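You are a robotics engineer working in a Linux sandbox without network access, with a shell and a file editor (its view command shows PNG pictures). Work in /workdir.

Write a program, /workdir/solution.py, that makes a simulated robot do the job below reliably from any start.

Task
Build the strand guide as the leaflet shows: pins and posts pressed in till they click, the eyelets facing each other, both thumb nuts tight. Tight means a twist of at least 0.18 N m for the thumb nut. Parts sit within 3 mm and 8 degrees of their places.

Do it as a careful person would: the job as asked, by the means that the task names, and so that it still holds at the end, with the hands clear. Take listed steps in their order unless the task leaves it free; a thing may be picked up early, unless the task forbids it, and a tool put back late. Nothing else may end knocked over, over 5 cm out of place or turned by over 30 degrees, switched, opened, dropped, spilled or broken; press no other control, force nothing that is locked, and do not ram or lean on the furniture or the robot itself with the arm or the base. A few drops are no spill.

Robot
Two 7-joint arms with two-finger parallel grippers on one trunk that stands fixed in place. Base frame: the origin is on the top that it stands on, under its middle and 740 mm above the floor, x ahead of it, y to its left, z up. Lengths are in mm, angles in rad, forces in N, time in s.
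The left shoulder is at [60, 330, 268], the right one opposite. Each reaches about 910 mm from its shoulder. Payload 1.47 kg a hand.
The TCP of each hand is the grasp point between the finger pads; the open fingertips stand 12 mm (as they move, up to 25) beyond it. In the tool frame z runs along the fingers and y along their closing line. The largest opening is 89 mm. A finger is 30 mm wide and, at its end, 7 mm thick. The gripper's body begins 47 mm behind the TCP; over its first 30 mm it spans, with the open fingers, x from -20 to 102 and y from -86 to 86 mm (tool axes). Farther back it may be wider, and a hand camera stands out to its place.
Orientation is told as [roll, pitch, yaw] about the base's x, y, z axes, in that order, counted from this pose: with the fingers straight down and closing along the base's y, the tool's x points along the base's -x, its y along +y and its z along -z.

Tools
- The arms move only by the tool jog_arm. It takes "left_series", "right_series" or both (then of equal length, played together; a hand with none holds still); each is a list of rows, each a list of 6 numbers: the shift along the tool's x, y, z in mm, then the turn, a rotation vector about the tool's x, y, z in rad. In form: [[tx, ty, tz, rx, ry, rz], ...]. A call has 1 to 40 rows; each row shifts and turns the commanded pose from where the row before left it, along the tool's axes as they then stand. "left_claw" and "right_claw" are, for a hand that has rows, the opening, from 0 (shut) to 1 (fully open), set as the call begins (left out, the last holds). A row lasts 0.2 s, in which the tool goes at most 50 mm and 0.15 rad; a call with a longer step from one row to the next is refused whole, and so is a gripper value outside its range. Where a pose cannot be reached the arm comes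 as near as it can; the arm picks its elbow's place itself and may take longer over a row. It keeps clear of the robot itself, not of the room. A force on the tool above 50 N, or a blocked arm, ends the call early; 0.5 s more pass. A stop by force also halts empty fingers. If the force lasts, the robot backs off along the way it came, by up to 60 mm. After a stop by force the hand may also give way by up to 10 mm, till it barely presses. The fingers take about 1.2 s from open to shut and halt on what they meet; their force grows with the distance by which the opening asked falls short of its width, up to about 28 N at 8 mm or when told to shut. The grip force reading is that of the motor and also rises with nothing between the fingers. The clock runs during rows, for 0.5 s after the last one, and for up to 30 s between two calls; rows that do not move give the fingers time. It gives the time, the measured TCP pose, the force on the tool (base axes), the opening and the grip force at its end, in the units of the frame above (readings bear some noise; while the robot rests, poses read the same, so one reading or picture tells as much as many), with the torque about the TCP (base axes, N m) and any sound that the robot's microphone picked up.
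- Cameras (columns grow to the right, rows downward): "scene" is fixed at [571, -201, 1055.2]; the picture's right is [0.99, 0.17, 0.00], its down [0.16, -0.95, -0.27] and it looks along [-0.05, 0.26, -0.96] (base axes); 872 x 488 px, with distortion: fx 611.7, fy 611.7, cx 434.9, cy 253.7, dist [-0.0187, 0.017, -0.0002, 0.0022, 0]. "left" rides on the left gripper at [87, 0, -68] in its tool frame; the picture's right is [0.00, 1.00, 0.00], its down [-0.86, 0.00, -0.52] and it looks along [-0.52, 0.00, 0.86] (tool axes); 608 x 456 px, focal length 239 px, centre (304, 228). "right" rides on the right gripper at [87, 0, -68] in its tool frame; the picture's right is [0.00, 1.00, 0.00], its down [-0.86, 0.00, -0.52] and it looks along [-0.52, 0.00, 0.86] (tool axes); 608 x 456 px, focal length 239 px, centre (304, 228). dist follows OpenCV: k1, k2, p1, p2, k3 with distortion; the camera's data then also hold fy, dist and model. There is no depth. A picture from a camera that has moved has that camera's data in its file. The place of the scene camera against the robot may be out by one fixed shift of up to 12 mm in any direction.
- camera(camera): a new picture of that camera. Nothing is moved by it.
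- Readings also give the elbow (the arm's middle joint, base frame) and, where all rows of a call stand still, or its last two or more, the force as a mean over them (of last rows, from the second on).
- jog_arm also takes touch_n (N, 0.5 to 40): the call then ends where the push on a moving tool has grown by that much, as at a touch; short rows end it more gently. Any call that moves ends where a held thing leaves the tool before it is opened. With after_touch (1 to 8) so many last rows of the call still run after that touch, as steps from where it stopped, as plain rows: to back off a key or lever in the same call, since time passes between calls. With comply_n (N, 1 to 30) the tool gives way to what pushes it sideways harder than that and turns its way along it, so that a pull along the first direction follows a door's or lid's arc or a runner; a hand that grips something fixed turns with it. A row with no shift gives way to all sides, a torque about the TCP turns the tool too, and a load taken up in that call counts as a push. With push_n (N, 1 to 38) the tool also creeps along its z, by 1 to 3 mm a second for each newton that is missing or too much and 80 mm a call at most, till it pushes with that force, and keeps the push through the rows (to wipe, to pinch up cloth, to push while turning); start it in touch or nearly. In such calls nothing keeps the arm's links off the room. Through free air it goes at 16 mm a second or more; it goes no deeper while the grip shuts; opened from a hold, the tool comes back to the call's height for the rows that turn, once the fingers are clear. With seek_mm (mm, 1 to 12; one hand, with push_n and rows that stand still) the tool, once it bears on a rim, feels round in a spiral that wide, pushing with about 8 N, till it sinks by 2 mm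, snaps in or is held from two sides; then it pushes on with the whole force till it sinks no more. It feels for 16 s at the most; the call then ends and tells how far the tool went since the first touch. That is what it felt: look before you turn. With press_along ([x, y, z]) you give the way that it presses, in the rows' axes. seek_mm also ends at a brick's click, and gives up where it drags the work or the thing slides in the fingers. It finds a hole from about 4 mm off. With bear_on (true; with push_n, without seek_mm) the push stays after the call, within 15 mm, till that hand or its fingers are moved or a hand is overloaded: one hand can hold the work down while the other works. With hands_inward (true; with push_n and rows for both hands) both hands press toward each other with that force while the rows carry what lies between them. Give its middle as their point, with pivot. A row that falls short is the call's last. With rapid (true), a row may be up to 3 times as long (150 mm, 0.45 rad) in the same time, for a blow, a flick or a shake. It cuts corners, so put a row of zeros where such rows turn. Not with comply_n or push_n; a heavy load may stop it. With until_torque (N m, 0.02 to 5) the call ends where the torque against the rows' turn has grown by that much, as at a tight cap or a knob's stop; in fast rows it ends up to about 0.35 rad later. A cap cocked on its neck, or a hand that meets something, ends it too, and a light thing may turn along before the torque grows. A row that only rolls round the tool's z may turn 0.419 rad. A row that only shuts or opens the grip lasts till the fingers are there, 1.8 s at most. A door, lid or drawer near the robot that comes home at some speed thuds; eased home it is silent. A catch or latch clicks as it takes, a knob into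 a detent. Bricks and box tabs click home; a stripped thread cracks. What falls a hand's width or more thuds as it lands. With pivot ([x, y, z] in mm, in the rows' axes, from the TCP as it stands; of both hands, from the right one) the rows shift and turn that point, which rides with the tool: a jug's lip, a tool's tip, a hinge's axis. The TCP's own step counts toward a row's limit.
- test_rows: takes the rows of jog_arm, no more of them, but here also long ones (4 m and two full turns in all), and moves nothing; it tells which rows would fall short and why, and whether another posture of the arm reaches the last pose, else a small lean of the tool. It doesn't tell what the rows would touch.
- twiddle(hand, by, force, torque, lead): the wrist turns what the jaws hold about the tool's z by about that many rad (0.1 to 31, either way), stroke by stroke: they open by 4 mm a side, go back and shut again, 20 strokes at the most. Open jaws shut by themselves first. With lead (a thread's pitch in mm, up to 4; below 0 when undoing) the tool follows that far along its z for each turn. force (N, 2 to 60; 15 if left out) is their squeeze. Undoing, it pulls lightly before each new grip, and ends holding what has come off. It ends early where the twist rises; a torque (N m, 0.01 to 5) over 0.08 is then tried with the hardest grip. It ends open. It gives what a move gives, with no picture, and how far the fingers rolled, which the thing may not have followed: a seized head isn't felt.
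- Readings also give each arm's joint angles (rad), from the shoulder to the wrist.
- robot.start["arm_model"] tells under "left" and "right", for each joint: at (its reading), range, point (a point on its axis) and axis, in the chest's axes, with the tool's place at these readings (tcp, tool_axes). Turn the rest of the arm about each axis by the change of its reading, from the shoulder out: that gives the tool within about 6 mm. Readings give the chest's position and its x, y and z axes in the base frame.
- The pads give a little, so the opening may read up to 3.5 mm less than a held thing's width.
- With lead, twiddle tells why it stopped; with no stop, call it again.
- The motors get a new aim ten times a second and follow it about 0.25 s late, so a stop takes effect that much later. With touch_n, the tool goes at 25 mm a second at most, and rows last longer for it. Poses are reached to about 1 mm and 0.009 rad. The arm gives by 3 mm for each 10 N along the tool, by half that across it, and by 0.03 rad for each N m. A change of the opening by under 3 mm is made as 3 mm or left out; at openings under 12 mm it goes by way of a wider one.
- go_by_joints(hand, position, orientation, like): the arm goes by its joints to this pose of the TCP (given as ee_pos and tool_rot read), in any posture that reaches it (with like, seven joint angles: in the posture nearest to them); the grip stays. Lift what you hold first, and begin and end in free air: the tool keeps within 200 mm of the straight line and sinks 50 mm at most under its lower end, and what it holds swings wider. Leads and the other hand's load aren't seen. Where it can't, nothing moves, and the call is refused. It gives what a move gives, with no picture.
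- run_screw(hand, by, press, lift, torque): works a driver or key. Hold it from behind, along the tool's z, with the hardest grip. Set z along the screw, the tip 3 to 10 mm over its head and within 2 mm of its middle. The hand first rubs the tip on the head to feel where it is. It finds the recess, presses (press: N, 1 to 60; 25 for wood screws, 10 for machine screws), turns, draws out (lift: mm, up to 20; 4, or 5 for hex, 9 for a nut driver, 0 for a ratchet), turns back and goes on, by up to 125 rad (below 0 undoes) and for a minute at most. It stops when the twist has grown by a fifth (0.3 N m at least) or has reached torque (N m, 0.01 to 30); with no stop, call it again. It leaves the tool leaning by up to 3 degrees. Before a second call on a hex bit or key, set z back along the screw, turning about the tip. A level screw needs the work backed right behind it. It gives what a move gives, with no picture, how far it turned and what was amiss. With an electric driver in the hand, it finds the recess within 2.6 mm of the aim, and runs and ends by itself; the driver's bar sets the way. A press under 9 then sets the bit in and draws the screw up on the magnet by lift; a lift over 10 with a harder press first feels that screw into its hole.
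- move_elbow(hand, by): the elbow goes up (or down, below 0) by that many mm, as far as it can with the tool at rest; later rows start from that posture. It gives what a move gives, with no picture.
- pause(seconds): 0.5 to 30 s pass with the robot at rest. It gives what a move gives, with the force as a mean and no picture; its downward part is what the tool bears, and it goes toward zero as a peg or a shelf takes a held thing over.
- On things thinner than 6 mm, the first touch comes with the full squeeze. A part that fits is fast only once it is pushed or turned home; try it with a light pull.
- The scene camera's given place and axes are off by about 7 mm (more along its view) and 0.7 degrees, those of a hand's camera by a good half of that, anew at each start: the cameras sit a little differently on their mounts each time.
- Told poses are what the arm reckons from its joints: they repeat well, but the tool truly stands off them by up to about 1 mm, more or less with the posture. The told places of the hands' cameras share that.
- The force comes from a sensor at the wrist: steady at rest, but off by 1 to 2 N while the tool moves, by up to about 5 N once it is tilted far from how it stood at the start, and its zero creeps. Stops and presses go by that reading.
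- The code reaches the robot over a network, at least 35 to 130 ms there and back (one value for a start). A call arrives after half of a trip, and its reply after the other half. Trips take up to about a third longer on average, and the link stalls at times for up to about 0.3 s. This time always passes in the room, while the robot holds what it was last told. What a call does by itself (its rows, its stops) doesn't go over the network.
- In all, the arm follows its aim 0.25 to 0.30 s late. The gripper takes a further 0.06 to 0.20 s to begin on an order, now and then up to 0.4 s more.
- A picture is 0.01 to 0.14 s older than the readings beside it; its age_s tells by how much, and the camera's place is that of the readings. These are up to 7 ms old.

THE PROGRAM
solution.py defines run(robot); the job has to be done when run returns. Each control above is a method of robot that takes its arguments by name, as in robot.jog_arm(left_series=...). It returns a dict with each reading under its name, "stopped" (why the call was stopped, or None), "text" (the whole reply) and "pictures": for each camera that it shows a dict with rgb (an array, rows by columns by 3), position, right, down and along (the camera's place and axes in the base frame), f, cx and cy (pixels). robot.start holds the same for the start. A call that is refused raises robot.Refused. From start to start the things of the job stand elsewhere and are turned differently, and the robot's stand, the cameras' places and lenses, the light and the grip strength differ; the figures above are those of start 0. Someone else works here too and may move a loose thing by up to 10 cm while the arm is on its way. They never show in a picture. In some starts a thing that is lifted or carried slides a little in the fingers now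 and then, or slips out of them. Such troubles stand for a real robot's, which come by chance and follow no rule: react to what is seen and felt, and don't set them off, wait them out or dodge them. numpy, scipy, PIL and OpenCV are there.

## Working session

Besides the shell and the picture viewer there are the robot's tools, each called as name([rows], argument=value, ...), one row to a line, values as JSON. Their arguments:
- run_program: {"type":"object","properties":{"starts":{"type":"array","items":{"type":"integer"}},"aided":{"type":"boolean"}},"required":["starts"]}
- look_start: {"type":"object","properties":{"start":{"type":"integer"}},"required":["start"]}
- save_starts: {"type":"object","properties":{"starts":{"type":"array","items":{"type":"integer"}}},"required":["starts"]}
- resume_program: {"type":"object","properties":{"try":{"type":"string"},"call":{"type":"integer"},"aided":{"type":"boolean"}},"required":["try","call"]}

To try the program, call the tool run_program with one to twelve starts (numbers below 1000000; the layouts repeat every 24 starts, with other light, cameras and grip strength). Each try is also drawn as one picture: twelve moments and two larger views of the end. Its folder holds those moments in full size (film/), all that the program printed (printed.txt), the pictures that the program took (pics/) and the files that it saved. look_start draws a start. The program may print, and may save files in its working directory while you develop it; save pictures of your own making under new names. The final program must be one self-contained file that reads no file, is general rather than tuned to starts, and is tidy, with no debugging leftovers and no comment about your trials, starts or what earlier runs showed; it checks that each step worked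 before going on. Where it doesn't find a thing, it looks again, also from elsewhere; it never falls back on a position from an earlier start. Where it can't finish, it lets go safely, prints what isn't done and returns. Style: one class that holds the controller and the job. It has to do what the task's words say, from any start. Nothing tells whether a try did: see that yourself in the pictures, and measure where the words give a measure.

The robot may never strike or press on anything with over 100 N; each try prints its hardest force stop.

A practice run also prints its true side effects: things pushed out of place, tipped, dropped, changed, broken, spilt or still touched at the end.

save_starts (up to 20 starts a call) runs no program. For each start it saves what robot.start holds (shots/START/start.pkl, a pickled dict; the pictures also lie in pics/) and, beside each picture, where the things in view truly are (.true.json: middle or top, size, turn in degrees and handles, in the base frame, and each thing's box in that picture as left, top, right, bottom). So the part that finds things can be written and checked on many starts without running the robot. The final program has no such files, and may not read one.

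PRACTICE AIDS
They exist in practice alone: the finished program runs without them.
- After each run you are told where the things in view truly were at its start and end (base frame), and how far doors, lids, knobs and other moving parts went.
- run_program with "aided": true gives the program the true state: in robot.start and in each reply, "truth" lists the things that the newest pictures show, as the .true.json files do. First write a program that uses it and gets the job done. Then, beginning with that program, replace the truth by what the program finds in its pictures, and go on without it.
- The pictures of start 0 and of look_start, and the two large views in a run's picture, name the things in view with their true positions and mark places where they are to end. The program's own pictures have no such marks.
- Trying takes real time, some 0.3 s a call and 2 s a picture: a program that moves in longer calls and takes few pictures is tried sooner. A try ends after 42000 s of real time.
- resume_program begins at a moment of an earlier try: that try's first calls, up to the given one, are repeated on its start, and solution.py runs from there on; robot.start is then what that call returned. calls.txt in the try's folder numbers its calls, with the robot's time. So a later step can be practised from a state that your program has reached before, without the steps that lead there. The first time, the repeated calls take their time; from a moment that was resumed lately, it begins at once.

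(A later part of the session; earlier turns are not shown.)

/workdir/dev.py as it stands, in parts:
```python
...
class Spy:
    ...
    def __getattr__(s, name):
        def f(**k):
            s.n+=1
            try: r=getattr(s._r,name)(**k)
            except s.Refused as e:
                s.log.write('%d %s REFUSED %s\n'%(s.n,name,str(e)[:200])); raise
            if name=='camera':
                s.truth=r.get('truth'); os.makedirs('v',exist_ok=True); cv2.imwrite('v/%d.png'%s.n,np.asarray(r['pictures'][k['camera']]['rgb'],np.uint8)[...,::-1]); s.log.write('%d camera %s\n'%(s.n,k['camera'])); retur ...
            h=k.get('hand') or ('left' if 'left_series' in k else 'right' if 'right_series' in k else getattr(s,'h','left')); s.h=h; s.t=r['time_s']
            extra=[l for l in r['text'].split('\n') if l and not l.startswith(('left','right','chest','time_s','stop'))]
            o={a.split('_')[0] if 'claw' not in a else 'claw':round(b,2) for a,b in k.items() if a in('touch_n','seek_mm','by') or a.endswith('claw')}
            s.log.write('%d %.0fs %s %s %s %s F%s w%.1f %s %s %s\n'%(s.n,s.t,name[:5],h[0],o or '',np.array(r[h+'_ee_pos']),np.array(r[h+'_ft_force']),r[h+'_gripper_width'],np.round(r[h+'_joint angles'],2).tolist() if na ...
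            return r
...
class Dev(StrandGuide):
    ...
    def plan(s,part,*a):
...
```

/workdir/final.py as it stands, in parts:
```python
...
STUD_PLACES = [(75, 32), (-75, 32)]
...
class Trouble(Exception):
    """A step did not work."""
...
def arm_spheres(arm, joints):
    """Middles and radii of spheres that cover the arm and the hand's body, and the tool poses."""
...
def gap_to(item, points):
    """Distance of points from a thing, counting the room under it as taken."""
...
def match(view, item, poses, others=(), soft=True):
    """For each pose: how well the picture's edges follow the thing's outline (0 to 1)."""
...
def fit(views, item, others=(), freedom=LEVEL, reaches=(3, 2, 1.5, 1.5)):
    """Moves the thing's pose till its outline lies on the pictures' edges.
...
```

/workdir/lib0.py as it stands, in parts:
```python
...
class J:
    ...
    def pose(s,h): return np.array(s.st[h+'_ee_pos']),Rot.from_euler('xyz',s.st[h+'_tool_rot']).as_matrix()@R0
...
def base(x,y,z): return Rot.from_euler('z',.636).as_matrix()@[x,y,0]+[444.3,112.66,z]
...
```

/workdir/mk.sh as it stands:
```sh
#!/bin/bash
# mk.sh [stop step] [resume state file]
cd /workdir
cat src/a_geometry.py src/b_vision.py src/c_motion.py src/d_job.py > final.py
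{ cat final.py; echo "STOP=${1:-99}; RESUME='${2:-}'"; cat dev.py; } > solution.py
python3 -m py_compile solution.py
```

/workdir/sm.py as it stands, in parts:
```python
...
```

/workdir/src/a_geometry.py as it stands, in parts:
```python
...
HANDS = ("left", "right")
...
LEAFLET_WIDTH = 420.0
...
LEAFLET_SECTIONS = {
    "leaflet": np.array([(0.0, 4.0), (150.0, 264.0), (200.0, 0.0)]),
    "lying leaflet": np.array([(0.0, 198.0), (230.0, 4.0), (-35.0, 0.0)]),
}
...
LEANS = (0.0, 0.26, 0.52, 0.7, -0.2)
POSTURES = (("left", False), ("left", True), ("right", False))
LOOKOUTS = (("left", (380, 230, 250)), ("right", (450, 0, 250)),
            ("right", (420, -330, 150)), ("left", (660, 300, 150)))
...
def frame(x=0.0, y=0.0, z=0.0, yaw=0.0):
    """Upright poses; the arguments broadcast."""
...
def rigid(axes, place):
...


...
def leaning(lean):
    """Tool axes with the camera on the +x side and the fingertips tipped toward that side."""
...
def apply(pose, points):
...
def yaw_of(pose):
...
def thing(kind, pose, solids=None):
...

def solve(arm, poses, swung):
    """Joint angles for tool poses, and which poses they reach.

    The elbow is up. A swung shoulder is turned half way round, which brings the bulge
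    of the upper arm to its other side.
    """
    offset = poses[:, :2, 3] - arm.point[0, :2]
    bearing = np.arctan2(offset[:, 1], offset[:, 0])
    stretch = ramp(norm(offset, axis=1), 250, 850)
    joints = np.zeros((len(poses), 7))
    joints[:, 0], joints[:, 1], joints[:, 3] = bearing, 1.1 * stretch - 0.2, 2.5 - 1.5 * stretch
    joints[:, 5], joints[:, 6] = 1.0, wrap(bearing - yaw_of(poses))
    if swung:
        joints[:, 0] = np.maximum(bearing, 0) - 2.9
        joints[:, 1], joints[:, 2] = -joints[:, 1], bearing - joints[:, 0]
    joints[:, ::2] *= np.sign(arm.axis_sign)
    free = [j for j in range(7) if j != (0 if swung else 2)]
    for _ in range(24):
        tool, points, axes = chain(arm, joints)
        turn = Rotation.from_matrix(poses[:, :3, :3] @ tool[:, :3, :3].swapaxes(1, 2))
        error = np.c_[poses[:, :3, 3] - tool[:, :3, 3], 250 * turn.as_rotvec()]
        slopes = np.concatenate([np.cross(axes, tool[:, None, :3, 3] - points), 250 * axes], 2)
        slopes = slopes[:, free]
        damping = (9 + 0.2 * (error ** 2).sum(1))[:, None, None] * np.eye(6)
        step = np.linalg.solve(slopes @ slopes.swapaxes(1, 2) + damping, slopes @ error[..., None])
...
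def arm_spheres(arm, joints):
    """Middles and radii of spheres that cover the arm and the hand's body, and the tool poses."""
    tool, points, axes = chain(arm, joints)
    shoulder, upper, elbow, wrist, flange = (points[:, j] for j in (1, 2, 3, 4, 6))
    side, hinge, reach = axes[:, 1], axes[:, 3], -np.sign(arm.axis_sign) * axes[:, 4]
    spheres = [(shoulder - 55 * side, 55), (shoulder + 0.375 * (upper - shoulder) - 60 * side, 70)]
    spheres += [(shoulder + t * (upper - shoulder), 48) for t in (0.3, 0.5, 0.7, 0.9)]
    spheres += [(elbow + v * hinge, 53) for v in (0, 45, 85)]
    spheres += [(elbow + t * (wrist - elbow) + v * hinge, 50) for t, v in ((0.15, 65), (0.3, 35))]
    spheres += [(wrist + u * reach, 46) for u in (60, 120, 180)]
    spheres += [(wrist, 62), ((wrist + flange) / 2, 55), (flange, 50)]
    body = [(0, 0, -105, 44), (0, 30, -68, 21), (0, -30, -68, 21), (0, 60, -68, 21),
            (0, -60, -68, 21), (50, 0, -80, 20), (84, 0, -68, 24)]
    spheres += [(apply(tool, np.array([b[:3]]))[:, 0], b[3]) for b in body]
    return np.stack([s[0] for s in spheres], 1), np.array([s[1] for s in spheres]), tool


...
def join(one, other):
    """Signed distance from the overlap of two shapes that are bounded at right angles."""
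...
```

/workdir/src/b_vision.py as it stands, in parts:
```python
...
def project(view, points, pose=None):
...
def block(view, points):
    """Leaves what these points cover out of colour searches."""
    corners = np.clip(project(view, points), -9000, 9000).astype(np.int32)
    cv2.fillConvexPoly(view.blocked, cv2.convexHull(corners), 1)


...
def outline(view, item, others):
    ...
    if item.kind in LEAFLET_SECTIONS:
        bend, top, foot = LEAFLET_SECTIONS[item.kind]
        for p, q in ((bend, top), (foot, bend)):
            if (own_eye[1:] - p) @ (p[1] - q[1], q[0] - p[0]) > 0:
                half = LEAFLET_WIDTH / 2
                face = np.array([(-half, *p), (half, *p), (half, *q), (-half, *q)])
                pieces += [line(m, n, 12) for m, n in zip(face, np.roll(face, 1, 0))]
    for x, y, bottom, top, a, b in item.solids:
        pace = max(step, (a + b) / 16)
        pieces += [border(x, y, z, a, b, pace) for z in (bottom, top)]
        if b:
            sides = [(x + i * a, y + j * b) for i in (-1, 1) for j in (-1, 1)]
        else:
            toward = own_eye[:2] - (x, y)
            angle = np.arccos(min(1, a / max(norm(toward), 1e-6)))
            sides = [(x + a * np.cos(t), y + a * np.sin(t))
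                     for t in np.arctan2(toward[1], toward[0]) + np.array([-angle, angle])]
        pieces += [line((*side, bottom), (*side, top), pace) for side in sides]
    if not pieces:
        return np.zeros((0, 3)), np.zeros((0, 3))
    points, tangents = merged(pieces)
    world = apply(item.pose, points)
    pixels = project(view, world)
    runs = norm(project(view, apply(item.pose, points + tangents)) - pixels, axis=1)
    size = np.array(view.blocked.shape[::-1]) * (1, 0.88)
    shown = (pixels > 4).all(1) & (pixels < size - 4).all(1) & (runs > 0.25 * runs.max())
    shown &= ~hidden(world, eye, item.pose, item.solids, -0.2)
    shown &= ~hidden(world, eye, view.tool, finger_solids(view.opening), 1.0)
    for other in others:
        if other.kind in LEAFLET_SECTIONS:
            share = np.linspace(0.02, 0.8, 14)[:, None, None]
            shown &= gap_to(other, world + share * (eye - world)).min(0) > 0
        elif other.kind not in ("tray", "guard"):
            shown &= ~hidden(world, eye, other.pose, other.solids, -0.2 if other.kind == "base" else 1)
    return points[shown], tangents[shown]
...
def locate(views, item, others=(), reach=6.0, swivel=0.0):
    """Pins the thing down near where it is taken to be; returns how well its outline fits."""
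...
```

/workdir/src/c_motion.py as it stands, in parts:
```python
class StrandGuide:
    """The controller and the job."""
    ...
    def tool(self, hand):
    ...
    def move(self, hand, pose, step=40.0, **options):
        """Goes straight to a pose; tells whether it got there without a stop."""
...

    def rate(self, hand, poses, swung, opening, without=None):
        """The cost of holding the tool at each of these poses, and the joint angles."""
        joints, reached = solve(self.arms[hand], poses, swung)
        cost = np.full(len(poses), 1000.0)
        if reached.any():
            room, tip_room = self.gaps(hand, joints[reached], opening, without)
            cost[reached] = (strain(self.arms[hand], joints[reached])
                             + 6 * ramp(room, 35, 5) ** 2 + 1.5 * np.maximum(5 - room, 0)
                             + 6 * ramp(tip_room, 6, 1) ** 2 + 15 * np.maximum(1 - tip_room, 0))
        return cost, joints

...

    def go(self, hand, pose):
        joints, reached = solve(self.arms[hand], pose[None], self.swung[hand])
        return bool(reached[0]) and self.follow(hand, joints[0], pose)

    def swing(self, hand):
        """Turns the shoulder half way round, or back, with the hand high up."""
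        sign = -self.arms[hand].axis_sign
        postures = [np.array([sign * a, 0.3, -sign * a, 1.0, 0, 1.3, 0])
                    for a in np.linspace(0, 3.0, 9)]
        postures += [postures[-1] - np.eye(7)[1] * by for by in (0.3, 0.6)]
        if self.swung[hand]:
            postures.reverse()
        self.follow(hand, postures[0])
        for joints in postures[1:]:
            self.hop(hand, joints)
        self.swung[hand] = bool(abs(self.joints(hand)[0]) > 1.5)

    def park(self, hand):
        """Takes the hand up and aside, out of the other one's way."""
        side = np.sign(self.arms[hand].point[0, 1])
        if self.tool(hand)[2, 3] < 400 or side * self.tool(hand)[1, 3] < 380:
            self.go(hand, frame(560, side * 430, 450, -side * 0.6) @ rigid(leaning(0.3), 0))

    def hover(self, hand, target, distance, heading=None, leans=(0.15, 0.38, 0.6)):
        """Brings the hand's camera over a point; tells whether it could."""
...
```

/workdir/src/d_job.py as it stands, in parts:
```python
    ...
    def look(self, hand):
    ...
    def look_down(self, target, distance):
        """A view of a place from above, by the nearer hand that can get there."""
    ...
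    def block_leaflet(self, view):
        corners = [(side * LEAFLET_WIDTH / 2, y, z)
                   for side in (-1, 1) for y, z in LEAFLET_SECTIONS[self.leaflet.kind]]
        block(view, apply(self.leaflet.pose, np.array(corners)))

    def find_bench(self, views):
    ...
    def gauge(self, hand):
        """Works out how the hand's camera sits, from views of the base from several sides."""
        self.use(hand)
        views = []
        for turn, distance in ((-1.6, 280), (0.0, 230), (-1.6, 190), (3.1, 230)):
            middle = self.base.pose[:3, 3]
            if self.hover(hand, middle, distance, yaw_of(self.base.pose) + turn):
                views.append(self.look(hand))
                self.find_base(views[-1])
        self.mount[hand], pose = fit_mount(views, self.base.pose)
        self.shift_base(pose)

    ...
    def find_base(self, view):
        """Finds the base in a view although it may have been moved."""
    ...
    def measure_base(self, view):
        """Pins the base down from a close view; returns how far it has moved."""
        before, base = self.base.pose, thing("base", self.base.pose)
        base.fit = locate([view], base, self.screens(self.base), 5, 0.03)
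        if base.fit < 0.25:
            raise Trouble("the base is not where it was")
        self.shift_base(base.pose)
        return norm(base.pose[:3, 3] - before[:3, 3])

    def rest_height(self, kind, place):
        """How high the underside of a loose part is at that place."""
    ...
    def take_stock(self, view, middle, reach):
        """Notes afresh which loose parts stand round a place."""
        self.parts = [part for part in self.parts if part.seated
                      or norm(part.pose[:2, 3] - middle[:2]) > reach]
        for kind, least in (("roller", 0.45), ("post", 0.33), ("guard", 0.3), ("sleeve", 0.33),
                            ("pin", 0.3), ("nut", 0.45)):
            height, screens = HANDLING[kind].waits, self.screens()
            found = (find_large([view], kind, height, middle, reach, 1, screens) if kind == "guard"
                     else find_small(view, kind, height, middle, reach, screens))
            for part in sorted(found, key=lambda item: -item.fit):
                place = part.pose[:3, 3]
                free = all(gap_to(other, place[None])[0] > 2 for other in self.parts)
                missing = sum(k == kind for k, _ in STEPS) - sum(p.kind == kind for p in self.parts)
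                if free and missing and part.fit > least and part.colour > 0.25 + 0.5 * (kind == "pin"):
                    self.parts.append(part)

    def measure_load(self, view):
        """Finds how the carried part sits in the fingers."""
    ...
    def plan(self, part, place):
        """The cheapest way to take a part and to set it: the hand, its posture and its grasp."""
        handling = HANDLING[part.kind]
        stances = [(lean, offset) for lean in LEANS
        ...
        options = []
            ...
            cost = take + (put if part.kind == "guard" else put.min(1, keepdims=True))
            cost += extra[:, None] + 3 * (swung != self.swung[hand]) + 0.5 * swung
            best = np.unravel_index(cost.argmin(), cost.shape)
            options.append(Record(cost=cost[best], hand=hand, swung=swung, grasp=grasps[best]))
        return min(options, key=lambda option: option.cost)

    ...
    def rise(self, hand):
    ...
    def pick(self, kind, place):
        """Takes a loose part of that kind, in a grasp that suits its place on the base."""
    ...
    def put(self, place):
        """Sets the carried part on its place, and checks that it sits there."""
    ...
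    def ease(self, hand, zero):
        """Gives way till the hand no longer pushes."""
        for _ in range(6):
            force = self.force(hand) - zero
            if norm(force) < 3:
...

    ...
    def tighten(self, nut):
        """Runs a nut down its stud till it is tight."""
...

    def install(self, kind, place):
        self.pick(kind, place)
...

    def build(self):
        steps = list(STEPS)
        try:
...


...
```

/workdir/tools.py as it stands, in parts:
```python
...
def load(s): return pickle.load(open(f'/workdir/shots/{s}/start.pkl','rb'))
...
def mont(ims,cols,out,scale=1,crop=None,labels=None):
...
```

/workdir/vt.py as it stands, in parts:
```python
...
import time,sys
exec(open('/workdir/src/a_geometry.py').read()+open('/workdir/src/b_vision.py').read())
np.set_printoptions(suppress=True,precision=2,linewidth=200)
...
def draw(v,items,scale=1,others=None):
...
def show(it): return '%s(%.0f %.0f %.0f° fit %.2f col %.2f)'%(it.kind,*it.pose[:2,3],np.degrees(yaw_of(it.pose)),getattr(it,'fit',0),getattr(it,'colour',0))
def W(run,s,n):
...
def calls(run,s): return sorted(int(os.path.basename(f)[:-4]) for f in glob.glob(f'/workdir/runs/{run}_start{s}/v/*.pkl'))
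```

View /workdir/tmp/m.png

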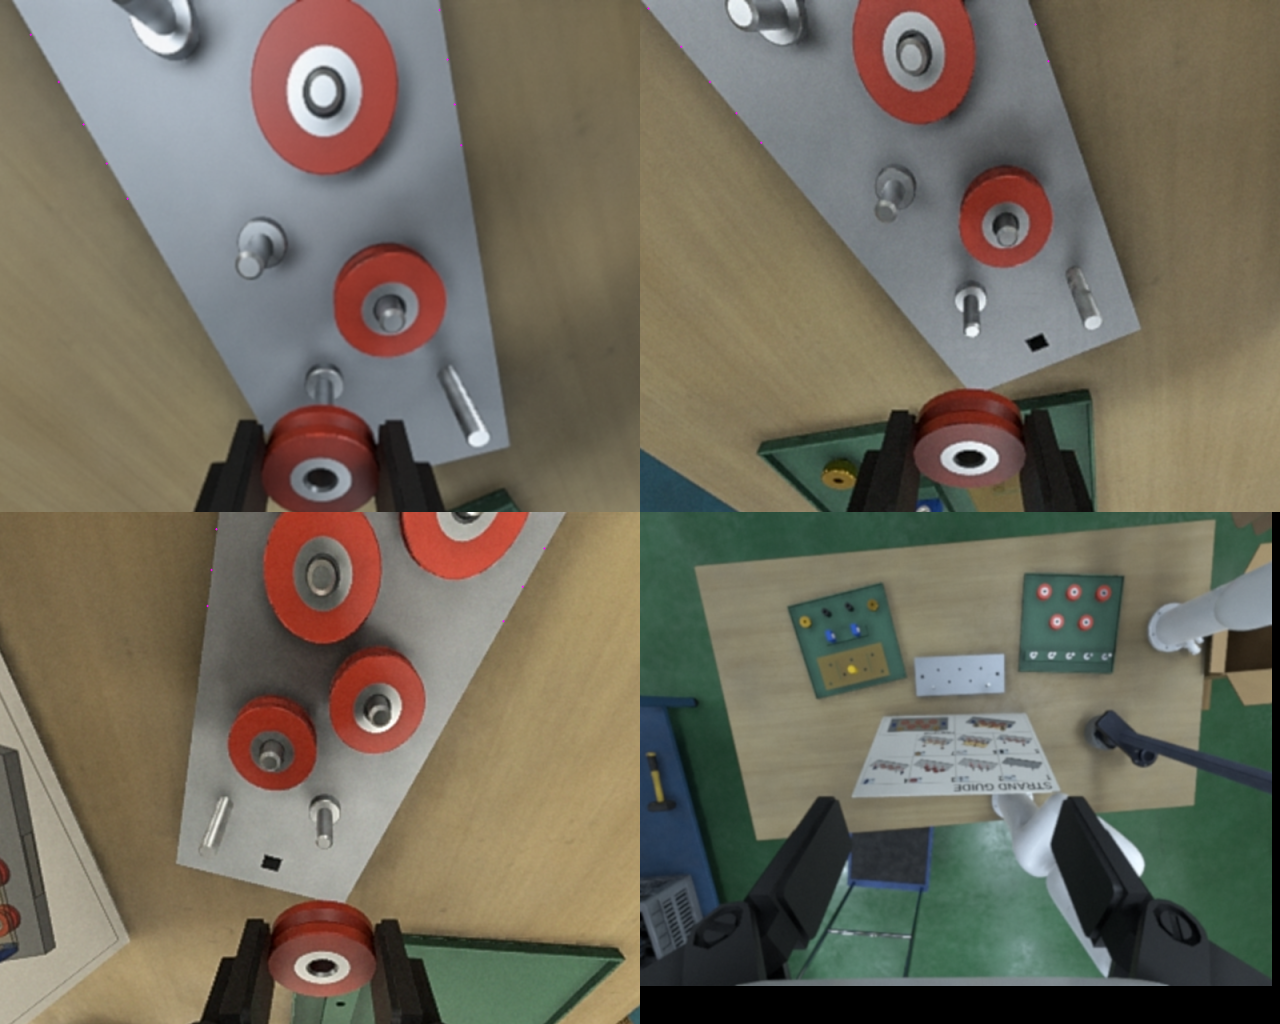

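```bash
cd /workdir && cat > ed.py <<'EOF'
def ed(f,*pairs):
    p='/workdir/src/'+f if not f.startswith('dev') else '/workdir/'+f; s=open(p).read()
    for a,b in zip(pairs[::2],pairs[1::2]):
        assert s.count(a)==1,(s.count(a),a)
        s=s.replace(a,b)
    open(p,'w').write(s)
def sub(f,start,end,new):
    p='/workdir/src/'+f; s=open(p).read(); a=s.index(start); b=s.index(end,a+1) if end else len(s)
    open(p,'w').write(s[:a]+new+s[b:])
EOF
python3 - <<'EOF'
from ed import *
ed('a_geometry.py','''def solve(arm, poses, swung):
    """Joint angles for tool poses, and which poses they reach.

    The elbow is up. A swung shoulder is turned half way round, which brings the bulge
    of the upper arm to its other side.
    """''','''def solve(arm, poses, shoulder=None):
    """Joint angles for tool poses, with the elbow up, and which poses they reach.

    The shoulder faces the hand unless its bearing is given.
    """''',
'''    if swung:
        joints[:, 0] = np.maximum(bearing, 0) - 2.9
        joints[:, 1], joints[:, 2] = -joints[:, 1], bearing - joints[:, 0]
''','''    if shoulder is not None:
        joints[:, 0], joints[:, 2] = shoulder, bearing - shoulder
        joints[:, 1] *= np.sign(np.cos(shoulder))
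''','(0 if swung else 2)','(2 if shoulder is None else 0)',
'(shoulder - 55 * side, 55)','(shoulder - 70 * side, 64)',
'''POSTURES = (''','''# Bearings of the shoulder that turn the upper arm's bulge away from the work.
TUCKED, SWUNG = -0.7, -2.9
POSTURES = (''')
ed('b_vision.py','''    size = np.array(view.blocked.shape[::-1]) * (1, 0.88)
    shown = (pixels > 4).all(1) & (pixels < size - 4).all(1) & (runs > 0.25 * runs.max())
''','''    depth = (world - eye) @ view.pose[:3, 2]
    size = np.array(view.blocked.shape[::-1]) * (1, 0.88)
    shown = (pixels > 4).all(1) & (pixels < size - 4).all(1) & (runs * depth > 0.3 * view.f)
''','''    corners = np.clip(project(view, points), -9000, 9000).astype(np.int32)
    cv2.fillConvexPoly(view.blocked, cv2.convexHull(corners), 1)
''','''    ahead = points[(points - view.pose[:3, 3]) @ view.pose[:3, 2] > 15]
    if len(ahead):
        corners = project(view, ahead).astype(np.int32)
        cv2.fillConvexPoly(view.blocked, cv2.convexHull(corners), 1)
''','''        pace = max(step, (a + b) / 16)''','''        pace = max(step, (a + b) / 30)''')
ed('c_motion.py','''    def rate(self, hand, poses, swung, opening, without=None):
        """The cost of holding the tool at each of these poses, and the joint angles."""
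        joints, reached = solve(self.arms[hand], poses, swung)
''','''    def rate(self, hand, poses, swung, opening, without=None):
        """The cost of holding the tool at each of these poses, and the joint angles."""
        shoulder = SWUNG if swung else None if self.leaflet or self.base else TUCKED
        joints, reached = solve(self.arms[hand], poses, shoulder)
''','''    def go(self, hand, pose):
        joints, reached = solve(self.arms[hand], pose[None], self.swung[hand])
''','''    def go(self, hand, pose, shoulder=None):
        joints, reached = solve(self.arms[hand], pose[None], SWUNG if self.swung[hand] else shoulder)
''','np.linspace(0, 3.0, 9)]','np.linspace(-TUCKED, -SWUNG, 7)]',
'@ rigid(leaning(0.3), 0))','@ rigid(leaning(0.3), 0), TUCKED)')
ed('d_job.py','''        corners = [(side * LEAFLET_WIDTH / 2, y, z)
                   for side in (-1, 1) for y, z in LEAFLET_SECTIONS[self.leaflet.kind]]
        block(view, apply(self.leaflet.pose, np.array(corners)))
''','''        corners = LEAFLET_SECTIONS[self.leaflet.kind]
        section = np.linspace(corners, np.roll(corners, 1, 0), 12).reshape(-1, 2)
        points = [(x * LEAFLET_WIDTH, y, z) for x in np.linspace(-0.5, 0.5, 15) for y, z in section]
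        block(view, apply(self.leaflet.pose, np.array(points)))
''','''                self.find_base(views[-1])
''','''                if len(views) == 1:
                    self.find_base(views[0])
''','''            cost += extra[:, None] + 3 * (swung != self.swung[hand]) + 0.5 * swung
''','''            cost += extra[:, None] + 3 * (swung != self.swung[hand])
            cost += 0.01 * abs(part.pose[1, 3] - self.arms[hand].point[0, 1])
''','''        """Gives way till the hand no longer pushes."""
''','''        """Gives way till the hand no longer pushes."""
        self.move(hand, rigid(self.aim[hand][:3, :3], self.tool(hand)[:3, 3]))
''')
EOF
./mk.sh; cat > tmp/t3.py <<'EOF'
from vt import *
exec(open('src/c_motion.py').read()+open('src/d_job.py').read())
for s in [0,1,2,3]:
    out=[]
    for n in calls('022',s):
        v=W('022',s,n); d=v.d
        if d.caller in('put','confirm','gauge'):
            b=thing('base',d.base.pose); O=d.parts+d.trays+[d.leaflet]
            f=locate([v],b,O,5,.03); b2=thing('base',d.base.pose@frame(12,9,0,.05)); f2=locate([v],b2,O,5,.03)
            out.append('%.2f/%.2f'%(f,f2))
    print(s,' '.join(out))
class R: start=load(1)
j=StrandGuide(R); v=W('022',1,21); j.leaflet=v.d.leaflet;j.base=v.d.base; j.find_base(v); print(show(j.base))
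for h,t in LOOKOUTS[:2]:
    j.leaflet=j.base=None; j.follow=lambda h,q,p: print(h,q,p[:3,3],np.degrees(yaw_of(p))) ; j.hover(h,t,500)
j.leaflet=v.d.leaflet
for h in HANDS: j.park(h)
EOF
python3 - < tmp/t3.py
```

```text
0 0.63/0.34 0.54/0.10 0.58/0.24 0.62/0.14 0.68/0.26 0.65/0.07 0.55/0.16 0.70/0.09 0.65/0.29 0.65/0.10 0.65/0.29 0.64/0.26 0.65/0.17 0.66/0.33 0.62/0.30 0.64/0.16 0.65/0.26 0.62/0.18 0.70/0.19 0.61/0.28 0.62/0.15 0.67/0.21 0.63/0.21 0.63/0.30 0.65/0.15 0.64/0.33 0.64/0.25 0.65/0.23 0.62/0.26 0.74/0.17 0.74/0.14
1 0.62/0.33 0.59/0.12 0.58/0.24
2 0.51/0.22 0.36/0.19 0.35/0.09 0.43/0.24 0.71/0.27 0.70/0.13 0.68/0.27 0.73/0.26 0.62/0.28 0.64/0.25 0.60/0.27 0.59/0.28 0.61/0.23 0.60/0.31 0.58/0.31 0.68/0.26 0.61/0.33 0.60/0.28 0.67/0.30 0.58/0.18 0.68/0.11 0.67/0.12 0.69/0.12 0.61/0.29 0.63/0.22 0.61/0.28 0.57/0.32 0.60/0.20 0.59/0.28 0.69/0.12
3 0.37/0.28 0.27/0.14 0.21/0.15 0.29/0.12 0.65/0.20 0.58/0.21 0.52/0.07 0.61/0.10 0.64/0.27 0.62/0.15 0.64/0.13 0.62/0.22 0.62/0.15 0.63/0.25 0.62/0.25 0.64/0.13 0.65/0.24 0.60/0.14 0.61/0.18 0.58/0.16 0.71/0.13 0.72/0.16 0.72/0.15 0.63/0.21 0.62/0.14 0.62/0.26 0.60/0.24 0.63/0.21 0.62/0.24 0.69/0.40 0.69/0.14 0.73/0.13 0.60/0.19 0.57/0.18 0.62/0.21 0.65/0.19
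base(421 147 42° fit 0.31 col 0.73)
left [ 0.7  -0.34 -0.41  1.07  0.08  2.06 -0.54] [345.24 271.42 654.58] -50.0
right [-0.7  -0.12  0.69  1.08  0.72  1.93 -1.07] [ 425.51 -138.92  633.03] 80.0
left [ 0.7   0.01 -1.02  1.47  0.25  1.49 -0.91] [560. 430. 450.] -34.37746770784939
right [-0.7   0.01  0.39  1.47  0.23  1.48 -0.9 ] [ 560. -430.  450.] 34.37746770784939
```

```bash
cd /workdir && python3 - <<'EOF'
from ed import *
ed('d_job.py','if base.fit < 0.25:','if base.fit < 0.42:',
'''                if free and missing and part.fit > least and part.colour > 0.25 + 0.5 * (kind == "pin"):
''','''                if free and missing and part.fit > least and part.colour > 0.25 + 0.5 * (kind == "pin"):
                    eye, level = view.pose[:3, 3], self.rest_height(kind, place)
                    part.pose[:3, 3] += (place - eye) * (level - height) / (height - eye[2])
''')
sub('d_job.py','    def install(','    def build(','''    def regroup(self):
        """Looks afresh at the base and, with empty hands, at the loose parts."""
        for hand in HANDS:
            self.rise(hand)
        middle = self.base.pose[:3, 3]
        if self.carried:
            self.hover(self.carried.hand, middle, 300)
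            self.find_base(self.look(self.carried.hand))
            return
        view = self.look_down(middle, 300)
        self.find_base(view)
        self.take_stock(view, middle, 200)
        for tray in self.trays:
            self.take_stock(self.look_down(tray.pose[:3, 3], 290), tray.pose[:3, 3], 240)

    def install(self, kind, place):
        for _ in range(3):
            try:
                if not self.carried:
                    self.pick(kind, place)
                part = self.carried
                self.put(place)
                break
            except Trouble as trouble:
                print("Trying again: %s." % trouble)
                self.regroup()
        else:
            raise Trouble("the %s could not be set" % kind)
        if kind == "nut":
            self.tighten(part)

''')
EOF
./mk.sh
```

```text
(no output)
```

run_program(starts=[1,4,5], aided=true)

```text
start 1: the program ran to its end; ended at 1134 s after 594 calls; force stops 0; side effects: none; picture: runs/023_start1/film.png
truly, at the start (base frame, mm): strand guide base middle [427.0, 151.0, 29.0], turned 43.0 degrees; grooved roller middle [270.0, -263.0, 11.0], turned 39.0 degrees; grooved roller middle [332.0, -213.0, 11.0], turned 39.0 degrees; grooved roller middle [394.0, -163.0, 11.0], turned 39.0 degrees; grooved roller middle [254.0, -180.0, 11.0], turned 39.0 degrees; grooved roller middle [316.0, -130.0, 11.0], turned 39.0 degrees; spacer sleeve middle [771.0, 208.0, 15.0], turned 53.0 degrees; spacer sleeve middle [810.0, 259.0, 15.0], turned 53.0 degrees; roller guard middle [668.0, 325.0, 33.0], turned 53.0 degrees; axle pin middle [151.0, -148.0, 25.0], turned 39.0 degrees; axle pin middle [189.0, -116.0, 25.0], turned 39.0 degrees;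 axle pin middle [228.0, -85.0, 25.0], turned 39.0 degrees; axle pin middle [267.0, -53.0, 25.0], turned 39.0 degrees; axle pin middle [306.0, -22.0, 25.0], turned 39.0 degrees; eyelet post middle [717.0, 245.0, 22.0], turned 53.0 degrees; thumb nut middle [726.0, 164.0, 12.0], turned 53.0 degrees
truly, at the end (base frame, mm): strand guide base middle [424.0, 149.0, 29.0], turned 42.0 degrees; grooved roller middle [390.0, 97.0, 31.0], turned -20.0 degrees; grooved roller middle [435.0, 138.0, 31.0], turned -139.0 degrees; grooved roller middle [390.0, 142.0, 31.0], turned -139.0 degrees; grooved roller middle [479.0, 178.0, 31.0], turned -159.0 degrees; grooved roller middle [435.0, 182.0, 31.0], turned 91.0 degrees; spacer sleeve middle [457.0, 224.0, 29.0], turned -63.0 degrees; spacer sleeve middle [347.0, 123.0, 29.0], turned -34.0 degrees; roller guard middle [422.0, 150.0, 52.0], turned 42.0 degrees; axle pin middle [390.0, 97.0, 28.0], turned 121.0 degrees; axle pin middle [435.0, 137.0, 28.0], turned -38.0 degrees; axle pin middle [479.0, 177.0, 28.0], turned -40.0 degrees; axle pin middle [390.0, 142.0, 28.0], turned 111.0 degrees; axle pin middle [435.0, 182.0, 28.0], turned -59.0 degrees; eyelet post middle [502.0, 220.0, 25.0], turned -138.0 degrees; thumb nut middle [458.0, 223.0, 53.0], turned -77.0 degrees
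t=1134 calls=594

start 4: the program ran to its end; ended at 126 s after 83 calls; force stops 0; side effects: sg pin4 is still touched; picture: runs/023_start4/film.png
truly, at the start (base frame, mm): strand guide base middle [348.0, 120.0, 29.0], turned 53.0 degrees; grooved roller middle [198.0, -284.0, 11.0], turned 40.0 degrees; grooved roller middle [259.0, -233.0, 11.0], turned 40.0 degrees; grooved roller middle [321.0, -182.0, 11.0], turned 40.0 degrees; grooved roller middle [180.0, -201.0, 11.0], turned 40.0 degrees; grooved roller middle [242.0, -150.0, 11.0], turned 40.0 degrees; spacer sleeve middle [701.0, 172.0, 15.0], turned 37.0 degrees; spacer sleeve middle [752.0, 211.0, 15.0], turned 37.0 degrees; roller guard middle [635.0, 314.0, 33.0], turned 37.0 degrees; axle pin middle [77.0, -170.0, 25.0], turned 40.0 degrees; axle pin middle [115.0, -138.0, 25.0], turned 40.0 degrees; axle pin middle [154.0, -106.0, 25.0], turned 40.0 degrees; axle pin middle [192.0, -74.0, 25.0], turned 40.0 degrees; axle pin middle [231.0, -42.0, 25.0], turned 40.0 degrees; eyelet post middle [660.0, 223.0, 22.0], turned 37.0 degrees; thumb nut middle [645.0, 143.0, 12.0], turned 37.0 degrees
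truly, at the end (base frame, mm): strand guide base middle [348.0, 120.0, 29.0], turned 53.0 degrees; grooved roller middle [197.0, -285.0, 11.0], turned 40.0 degrees; grooved roller middle [259.0, -233.0, 11.0], turned 40.0 degrees; grooved roller middle [320.0, -182.0, 11.0], turned 40.0 degrees; grooved roller middle [180.0, -201.0, 11.0], turned 40.0 degrees; grooved roller middle [242.0, -150.0, 11.0], turned 40.0 degrees; spacer sleeve middle [701.0, 172.0, 15.0], turned 37.0 degrees; spacer sleeve middle [752.0, 211.0, 15.0], turned 37.0 degrees; roller guard middle [635.0, 314.0, 33.0], turned 37.0 degrees; axle pin middle [77.0, -170.0, 25.0], turned 40.0 degrees; axle pin middle [115.0, -139.0, 25.0], turned 40.0 degrees; axle pin middle [153.0, -107.0, 25.0], turned 40.0 degrees; axle pin middle [192.0, -75.0, 25.0], turned 40.0 degrees; axle pin middle [561.0, -429.0, 428.0], turned -56.0 degrees; eyelet post middle [660.0, 223.0, 22.0], turned 37.0 degrees; thumb nut middle [645.0, 143.0, 12.0], turned 37.0 degrees
Trying again: the base is not where it was.
Trying again: the base is not where it was.
Trying again: the base is not where it was.
Stopped: the pin could not be set. Not done: pin, pin, pin, pin, pin, roller, roller, roller, roller, roller, post, post, sleeve, sleeve, guard, nut, nut.
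t=126 calls=83

start 5: the program ran to its end; ended at 544 s after 374 calls; force stops 1, the hardest at 50 N; side effects: none; picture: runs/023_start5/film.png
truly, at the start (base frame, mm): strand guide base middle [432.0, 139.0, 29.0], turned 43.0 degrees; grooved roller middle [265.0, -270.0, 11.0], turned 36.0 degrees; grooved roller middle [330.0, -222.0, 11.0], turned 36.0 degrees; grooved roller middle [394.0, -175.0, 11.0], turned 36.0 degrees; grooved roller middle [253.0, -186.0, 11.0], turned 36.0 degrees; grooved roller middle [318.0, -138.0, 11.0], turned 36.0 degrees; spacer sleeve middle [773.0, 202.0, 15.0], turned 49.0 degrees; spacer sleeve middle [815.0, 250.0, 15.0], turned 49.0 degrees; roller guard middle [679.0, 327.0, 33.0], turned 49.0 degrees; axle pin middle [151.0, -149.0, 25.0], turned 36.0 degrees; axle pin middle [192.0, -119.0, 25.0], turned 36.0 degrees; axle pin middle [232.0, -89.0, 25.0], turned 36.0 degrees; axle pin middle [272.0, -60.0, 25.0], turned 36.0 degrees; axle pin middle [313.0, -30.0, 25.0], turned 36.0 degrees; eyelet post middle [722.0, 242.0, 22.0], turned 49.0 degrees; thumb nut middle [724.0, 161.0, 12.0], turned 49.0 degrees
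truly, at the end (base frame, mm): strand guide base middle [431.0, 137.0, 29.0], turned 43.0 degrees; grooved roller middle [265.0, -270.0, 11.0], turned 36.0 degrees; grooved roller middle [442.0, 125.0, 31.0], turned -147.0 degrees; grooved roller middle [442.0, 170.0, 31.0], turned 29.0 degrees; grooved roller middle [486.0, 166.0, 31.0], turned -161.0 degrees; grooved roller middle [398.0, 128.0, 31.0], turned -74.0 degrees; spacer sleeve middle [773.0, 202.0, 15.0], turned 49.0 degrees; spacer sleeve middle [815.0, 250.0, 15.0], turned 49.0 degrees; roller guard middle [679.0, 327.0, 33.0], turned 49.0 degrees; axle pin middle [398.0, 84.0, 28.0], turned 123.0 degrees; axle pin middle [442.0, 125.0, 28.0], turned -41.0 degrees; axle pin middle [486.0, 166.0, 28.0], turned -110.0 degrees; axle pin middle [398.0, 128.0, 28.0], turned -32.0 degrees; axle pin middle [441.0, 170.0, 28.0], turned -60.0 degrees; eyelet post middle [722.0, 242.0, 22.0], turned 49.0 degrees; thumb nut middle [724.0, 161.0, 12.0], turned 49.0 degrees
Trying again: the roller is not where it was.
Trying again: no loose roller is in sight.
Trying again: no loose roller is in sight.
Trying again: no loose roller is in sight.
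Stopped: the roller could not be set. Not done: roller, post, post, sleeve, sleeve, guard, nut, nut.
t=544 calls=374
```

```bash
cd /workdir; python3 sm.py 023
```

```text
023_start1 last step 16 seeks 2,3,10 hard 0 snapF 20,19,21,16,12,30,25
  [16] 560 916s jog_a l {'touch': 8}  F w42.7   the left forearm leant on something, up to 23 N
  [16] 561 917s jog_a l {'claw': 0.0}  F w26.4   the left forearm leant on something, up to 23 N
  [16] 562 919s jog_a l   F w26.4   the left forearm leant on something, up to 23 N
023_start4 last step 0 seeks  hard 0 snapF 
  [0] # TROUBLE the base is not where it was
  [0] # TROUBLE the base is not where it was
  [0] # TROUBLE the base is not where it was
  [0] # TROUBLE the pin could not be set
023_start5 last step 9 seeks 1 hard 1 snapF 22,21,12,15,15
  [-] 49 80s go_by l   F w88.9   the left upper arm leant on something, up to 4 N
  [5] # TROUBLE the roller is not where it was
  [9] # TROUBLE no loose roller is in sight
  [9] # TROUBLE no loose roller is in sight
  [9] # TROUBLE no loose roller is in sight
  [9] # TROUBLE the roller could not be set
```

```bash
cd /workdir && grep -v camera runs/023_start1/log.txt | sed -n '/step 16/,$p' | grep "plan\|twid\|leant\|go_by" | cut -c1-210 | sed -n '1,40p' | grep -v "go_by.*\]  $" ; grep "mount\|# base" runs/023_start4/log.txt | cut -c1-150; grep -B3 -A1 "leant" runs/023_start5/log.txt | cut -c1-170;  grep -B9 -m1 TROUBLE runs/023_start5/log.txt | cut -c1-130; python3 - <<'EOF'
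from vt import *
ims=[];labs=[]
C=calls('023',4)
for n in [c for c in C if W('023',4,c).d.caller=='put'][:1]:
    v=W('023',4,n); d=v.d; ims.append(draw(v,[d.base],1,d.parts+[d.leaflet]));labs.append('4 %d'%n)
C=calls('023',5); D={c:pickle.load(open(f'runs/023_start5/v/{c}.pkl','rb'))['caller'] for c in C}
k=[i for i,c in enumerate(C) if D[c]=='look_down' and c>80][0]
for n in C[k-1:k+3]:
    v=W('023',5,n); d=v.d; ims.append(draw(v,[p for p in d.parts if not p.seated]+d.trays,1,[d.leaflet]));labs.append('5 %d %s'%(n,d.caller))
v=W('023',1,calls('023',1)[-1]);ims.append(v.rgb);labs.append('1 end')
mont(ims,3,'tmp/m.png',.9,labels=labs)
EOF
```

```text
# plan nut(837.5 315.4 4.0 0.0° f0.69) left True cost 14.1 lean 0.52 head 20
560 916s jog_a l {'touch': 8} [836.2 316.3  40.6] F[ 0.5 -1.9  0.9] w42.7   the left forearm leant on something, up to 23 N
561 917s jog_a l {'claw': 0.0} [836.2 317.4  40.5] F[ 0.3 -1.8  1. ] w26.4   the left forearm leant on something, up to 23 N
562 919s jog_a l  [834.1 315.6 130.1] F[ 0.5 -1.6  0.1] w26.4   the left forearm leant on something, up to 23 N
584 996s twidd l {'by': 15} [346.1 122.2  78.7] F[0.3 0.  0.1] w40.8   fingers rolled: 14.992 | strokes: 6
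586 1054s twidd l {'by': 15} [346.6 122.5  75.7] F[0.4 0.  0. ] w40.8   fingers rolled: 14.992 | strokes: 6
588 1125s twidd l {'by': 15} [346.1 122.7  73.7] F[0.3 0.1 0. ] w40.1  the twist at the wrist rose to the torque asked for fingers rolled: 10.158 | strokes: 8
# mount right [ 0.8  2.7 -4.9] [0.06, -0.21, -0.03] base(350.3 120.1 0.0 53.5° f0.33) true-est [-2.3 -0.1  0. ] tilt 0 yaw 53.0
# mount left [ 0.3  2.2 -2.8] [-0.1, -0.36, -0.19] base(348.6 119.9 0.0 53.4° f0.33) true-est [-0.6  0.1  0. ] tilt 0 yaw 53.0
# base base(348.6 119.9 0.0 53.4° f0.33) true-est [-0.6  0.1  0. ] tilt 0 yaw 53.0
# base base(351.4 121.9 0.0 53.5° f0.33) true-est [-3.4 -1.9  0. ] tilt 0 yaw 53.0
# base base(351.8 122.4 0.0 53.7° f0.33) true-est [-3.8 -2.4  0. ] tilt 0 yaw 53.0
46 camera right
47 77s go_by r  [ 560.2 -430.1  450.1] F[ 0.3 -0.3 -0.1] w88.9 [-0.54, 0.01, 0.23, 1.46, 0.24, 1.48, -0.91]  
48 78s pause r  [ 560.1 -429.7  450.1] F[ 0.2 -0.3 -0.3] w88.9   
49 80s go_by l  [711.3 336.2 194. ] F[-0.2  0.4  0.3] w88.9 [-0.13, 0.65, -0.0, 1.27, 0.4, 1.24, -1.67]  the left upper arm leant on something, up to 4 N
50 81s pause l  [711.4 336.2 194.1] F[-0.1  0.2  0.1] w88.9   
# base base(430.4 136.6 0.0 43.4° f0.30) true-est [0.6 0.4 0. ] tilt 0 yaw 43.0
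# confirm pin(398.1 83.4 8.0 43.4° f0.17) pin(398.2 83.7 8.0 43.4° f0.43) true-est [-0.1  0.6  0. ] tilt 2 yaw 123.0
# ==== step 5 roller (30, 16.5) after call 209
# plan roller(317.2 -139.4 4.0 0.0° f0.75) right False cost 2.4 lean 0.00 head 30
210 288s jog_a r {'claw': 0.59} [395.6  84.1 130. ] F[-0.1 -0.3 -0.2] w51.5   
211 290s go_by r  [ 316.7 -139.5  130. ] F[-0.1  0.2  0. ] w51.5 [0.64, -0.37, -0.0, 2.71, 0.0, 0.8, 0.11]  
212 291s pause r  [ 317.  -139.1  130. ] F[-0.1  0.1  0. ] w51.5   
213 293s jog_a r  [ 317.6 -139.5   73.5] F[0.1 0.1 0.2] w51.5   
214 camera right
# TROUBLE the roller is not where it was
```

View /workdir/tmp/m.png

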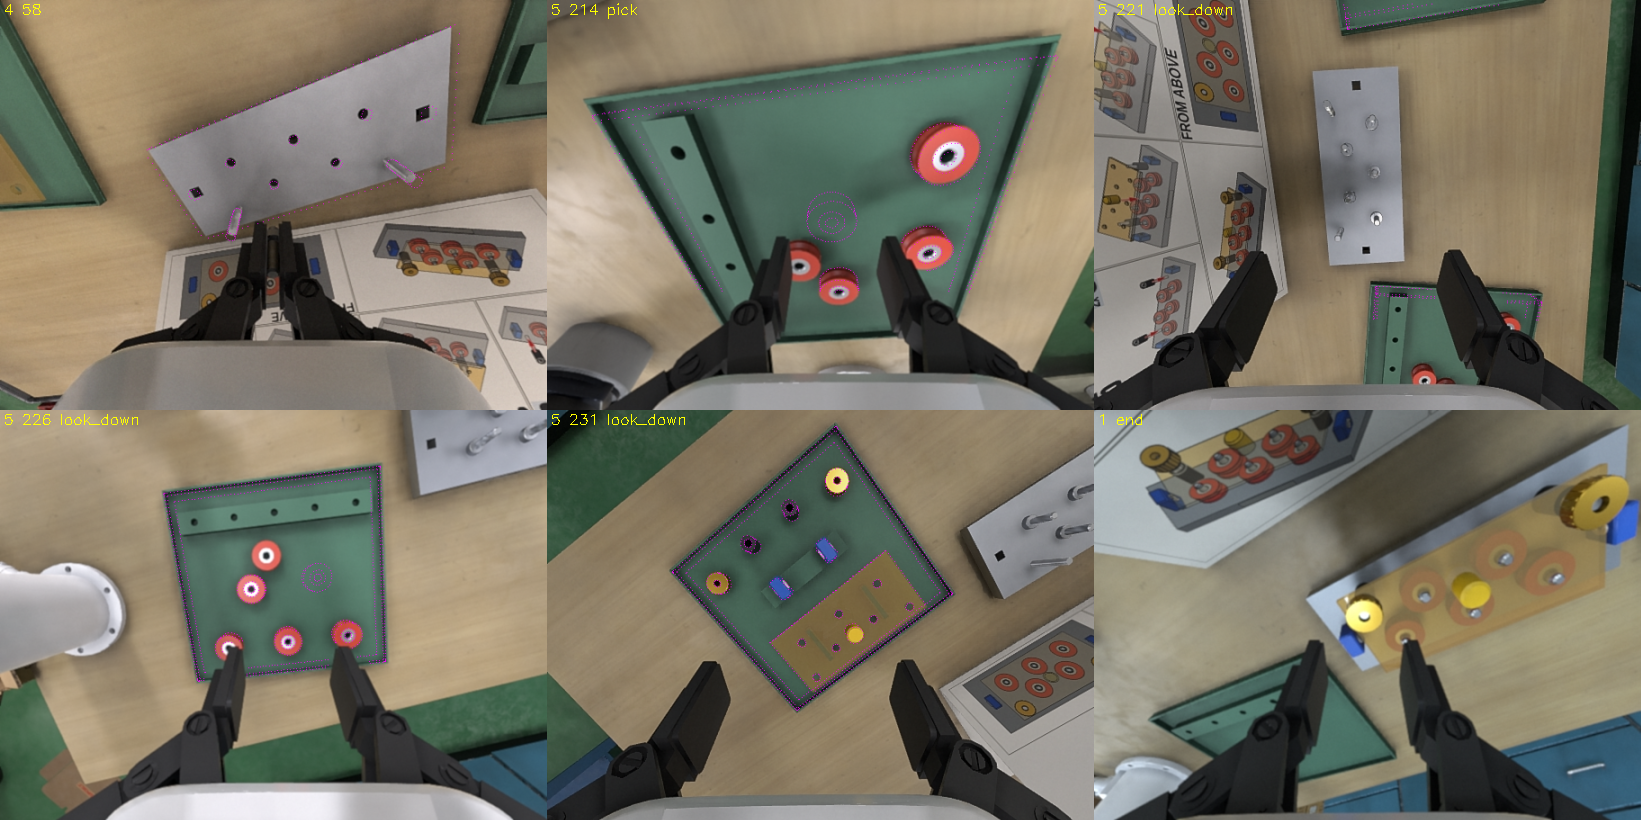

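```bash
cd /workdir && cat >> vt.py <<'EOF'
exec(open('/workdir/src/c_motion.py').read()+open('/workdir/src/d_job.py').read())
def J(run,s,k):
    n,k,d=pickle.load(open(f'/workdir/runs/{run}_start{s}/state{k}.pkl','rb')); j=StrandGuide.__new__(StrandGuide); j.__dict__.update(d)
    j.state={h+'_joint angles':[.7,0,-1.02 if h=='left' else .39,1.47,.25,1.49,-.9] for h in HANDS}; j.state['right_joint angles'][0]=-.7
    j.state.update({h+'_gripper_width':88 for h in HANDS}); return j
def callers(run,s): return {c:pickle.load(open(f'/workdir/runs/{run}_start{s}/v/{c}.pkl','rb'))['caller'] for c in calls(run,s)}
EOF
python3 - <<'EOF'
from ed import *
ed('dev.py',"if name=='go_by_joints' else ''","if name=='go_by_joints' or 'leant' in r['text'] else ''")
from vt import *
for s in (4,1):
  G=[W('023',s,c) for c,k in callers('023',s).items() if k=='gauge']
  for v in G[:4]:
    b=thing('base',G[-1].d.base.pose); f0=locate([v],b,(),14,.04); p0=b.pose.copy()
    fit([v],b,(),(10,10,5,.01,.01,.3),(4,3,2,1.5,1.5)); f1=match(v,b,b.pose[None],soft=False)[0]
    print(s,v.n,'%.2f %.2f'%(f0,f1),p0[:3,3],b.pose[:3,3],np.degrees(Rotation.from_matrix(b.pose[:3,:3]).as_rotvec()),round(v.f,1),v.pose[:3,3])
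j=J('023',1,16); nut=[p for p in j.parts if p.kind=='nut' and not p.seated][0]; w=j.plan(nut,STUD_PLACES[1])
q,_=solve(j.arms['left'],(nut.pose@w.grasp)[None],SWUNG); m,r,_=arm_spheres(j.arms['left'],q); print(q,(gap_to(j.leaflet,m)-r).round(0)); print(apply(inv(j.leaflet.pose),m[0,6:15]).round(0).tolist())
j=J('023',5,0); m,r,_=arm_spheres(j.arms['left'],np.array([[-0.13, 0.65, -0.0, 1.27, 0.4, 1.24, -1.67]])); print((gap_to(j.leaflet,m)-r).round(0),apply(inv(j.leaflet.pose),m[0,:3]).round(0).tolist())
EOF
grep -A6 "step 16" runs/023_start1/log.txt | grep go_by | cut -c1-150
```

```text
4 15 0.26 0.68 [354.69 123.36   0.  ] [351.76 119.65 -11.18] [ 0.18  0.32 53.55] 239.0 [349.4 117.7 277.9]
4 18 0.22 0.27 [350.21 128.35   0.  ] [350.14 127.77  -2.61] [ 0.36 -0.7  53.85] 239.0 [386.4 159.4 221.7]
4 21 0.21 0.23 [354.11 126.04   0.  ] [352.71 124.69  -2.63] [ 0.09 -0.43 53.64] 239.0 [385.6  90.7 182.9]
4 24 0.28 0.31 [351.14 120.61   0.  ] [349.25 119.37  -2.94] [ 0.06 -0.45 53.48] 239.0 [351.8 117.8 227.9]
1 15 0.63 0.65 [425.6  151.69   0.  ] [425.17 152.04  -1.67] [ 1.06  0.29 42.35] 239.0 [468.1  99.3 271.7]
1 18 0.61 0.67 [426.51 150.18   0.  ] [426.31 150.06  -1.74] [-0.16  0.58 42.26] 239.0 [426.  151.8 229.6]
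1 21 0.59 0.67 [426.22 151.2    0.  ] [425.71 151.02  -1.56] [ 0.31  0.39 42.36] 239.0 [463.2 130.4 184.7]
1 24 0.65 0.71 [428.32 152.57   0.  ] [428.02 152.3   -1.27] [ 0.12 -0.08 42.28] 239.0 [380.3 125.8 223.3]
[[ 2.9  -1.11 -2.66  1.15 -1.03  0.63  1.  ]] [[105.  60.  39.  41.  56.  79.  54.  27.  12.  12.  53. 174. 151. 131. 183. 219. 255. 258. 301. 268. 321. 255. 326. 353.]]
[[68.0, 106.0, 361.0], [94.0, 137.0, 343.0], [118.0, 166.0, 327.0], [137.0, 114.0, 315.0], [151.0, 56.0, 307.0], [249.0, -101.0, 261.0], [222.0, -60.0, 294.0], [194.0, -18.0, 328.0], [277.0, -143.0, 228.0]]
[[  7.  92.  94. 139. 186. 235. 229. 222. 219. 220. 230. 305. 296. 294. 303. 303. 304. 285. 268. 308. 250. 329. 323. 333.]] [[198.0, 7.0, 268.0], [138.0, 37.0, 356.0], [114.0, -20.0, 338.0]]
553 908s go_by l  [833.9 314.4 129.6] F[ 0.4 -1.7  0.5] w42.7 [2.86, -0.97, -2.57, 1.16, -0.95, 0.77, 0.9]  
```

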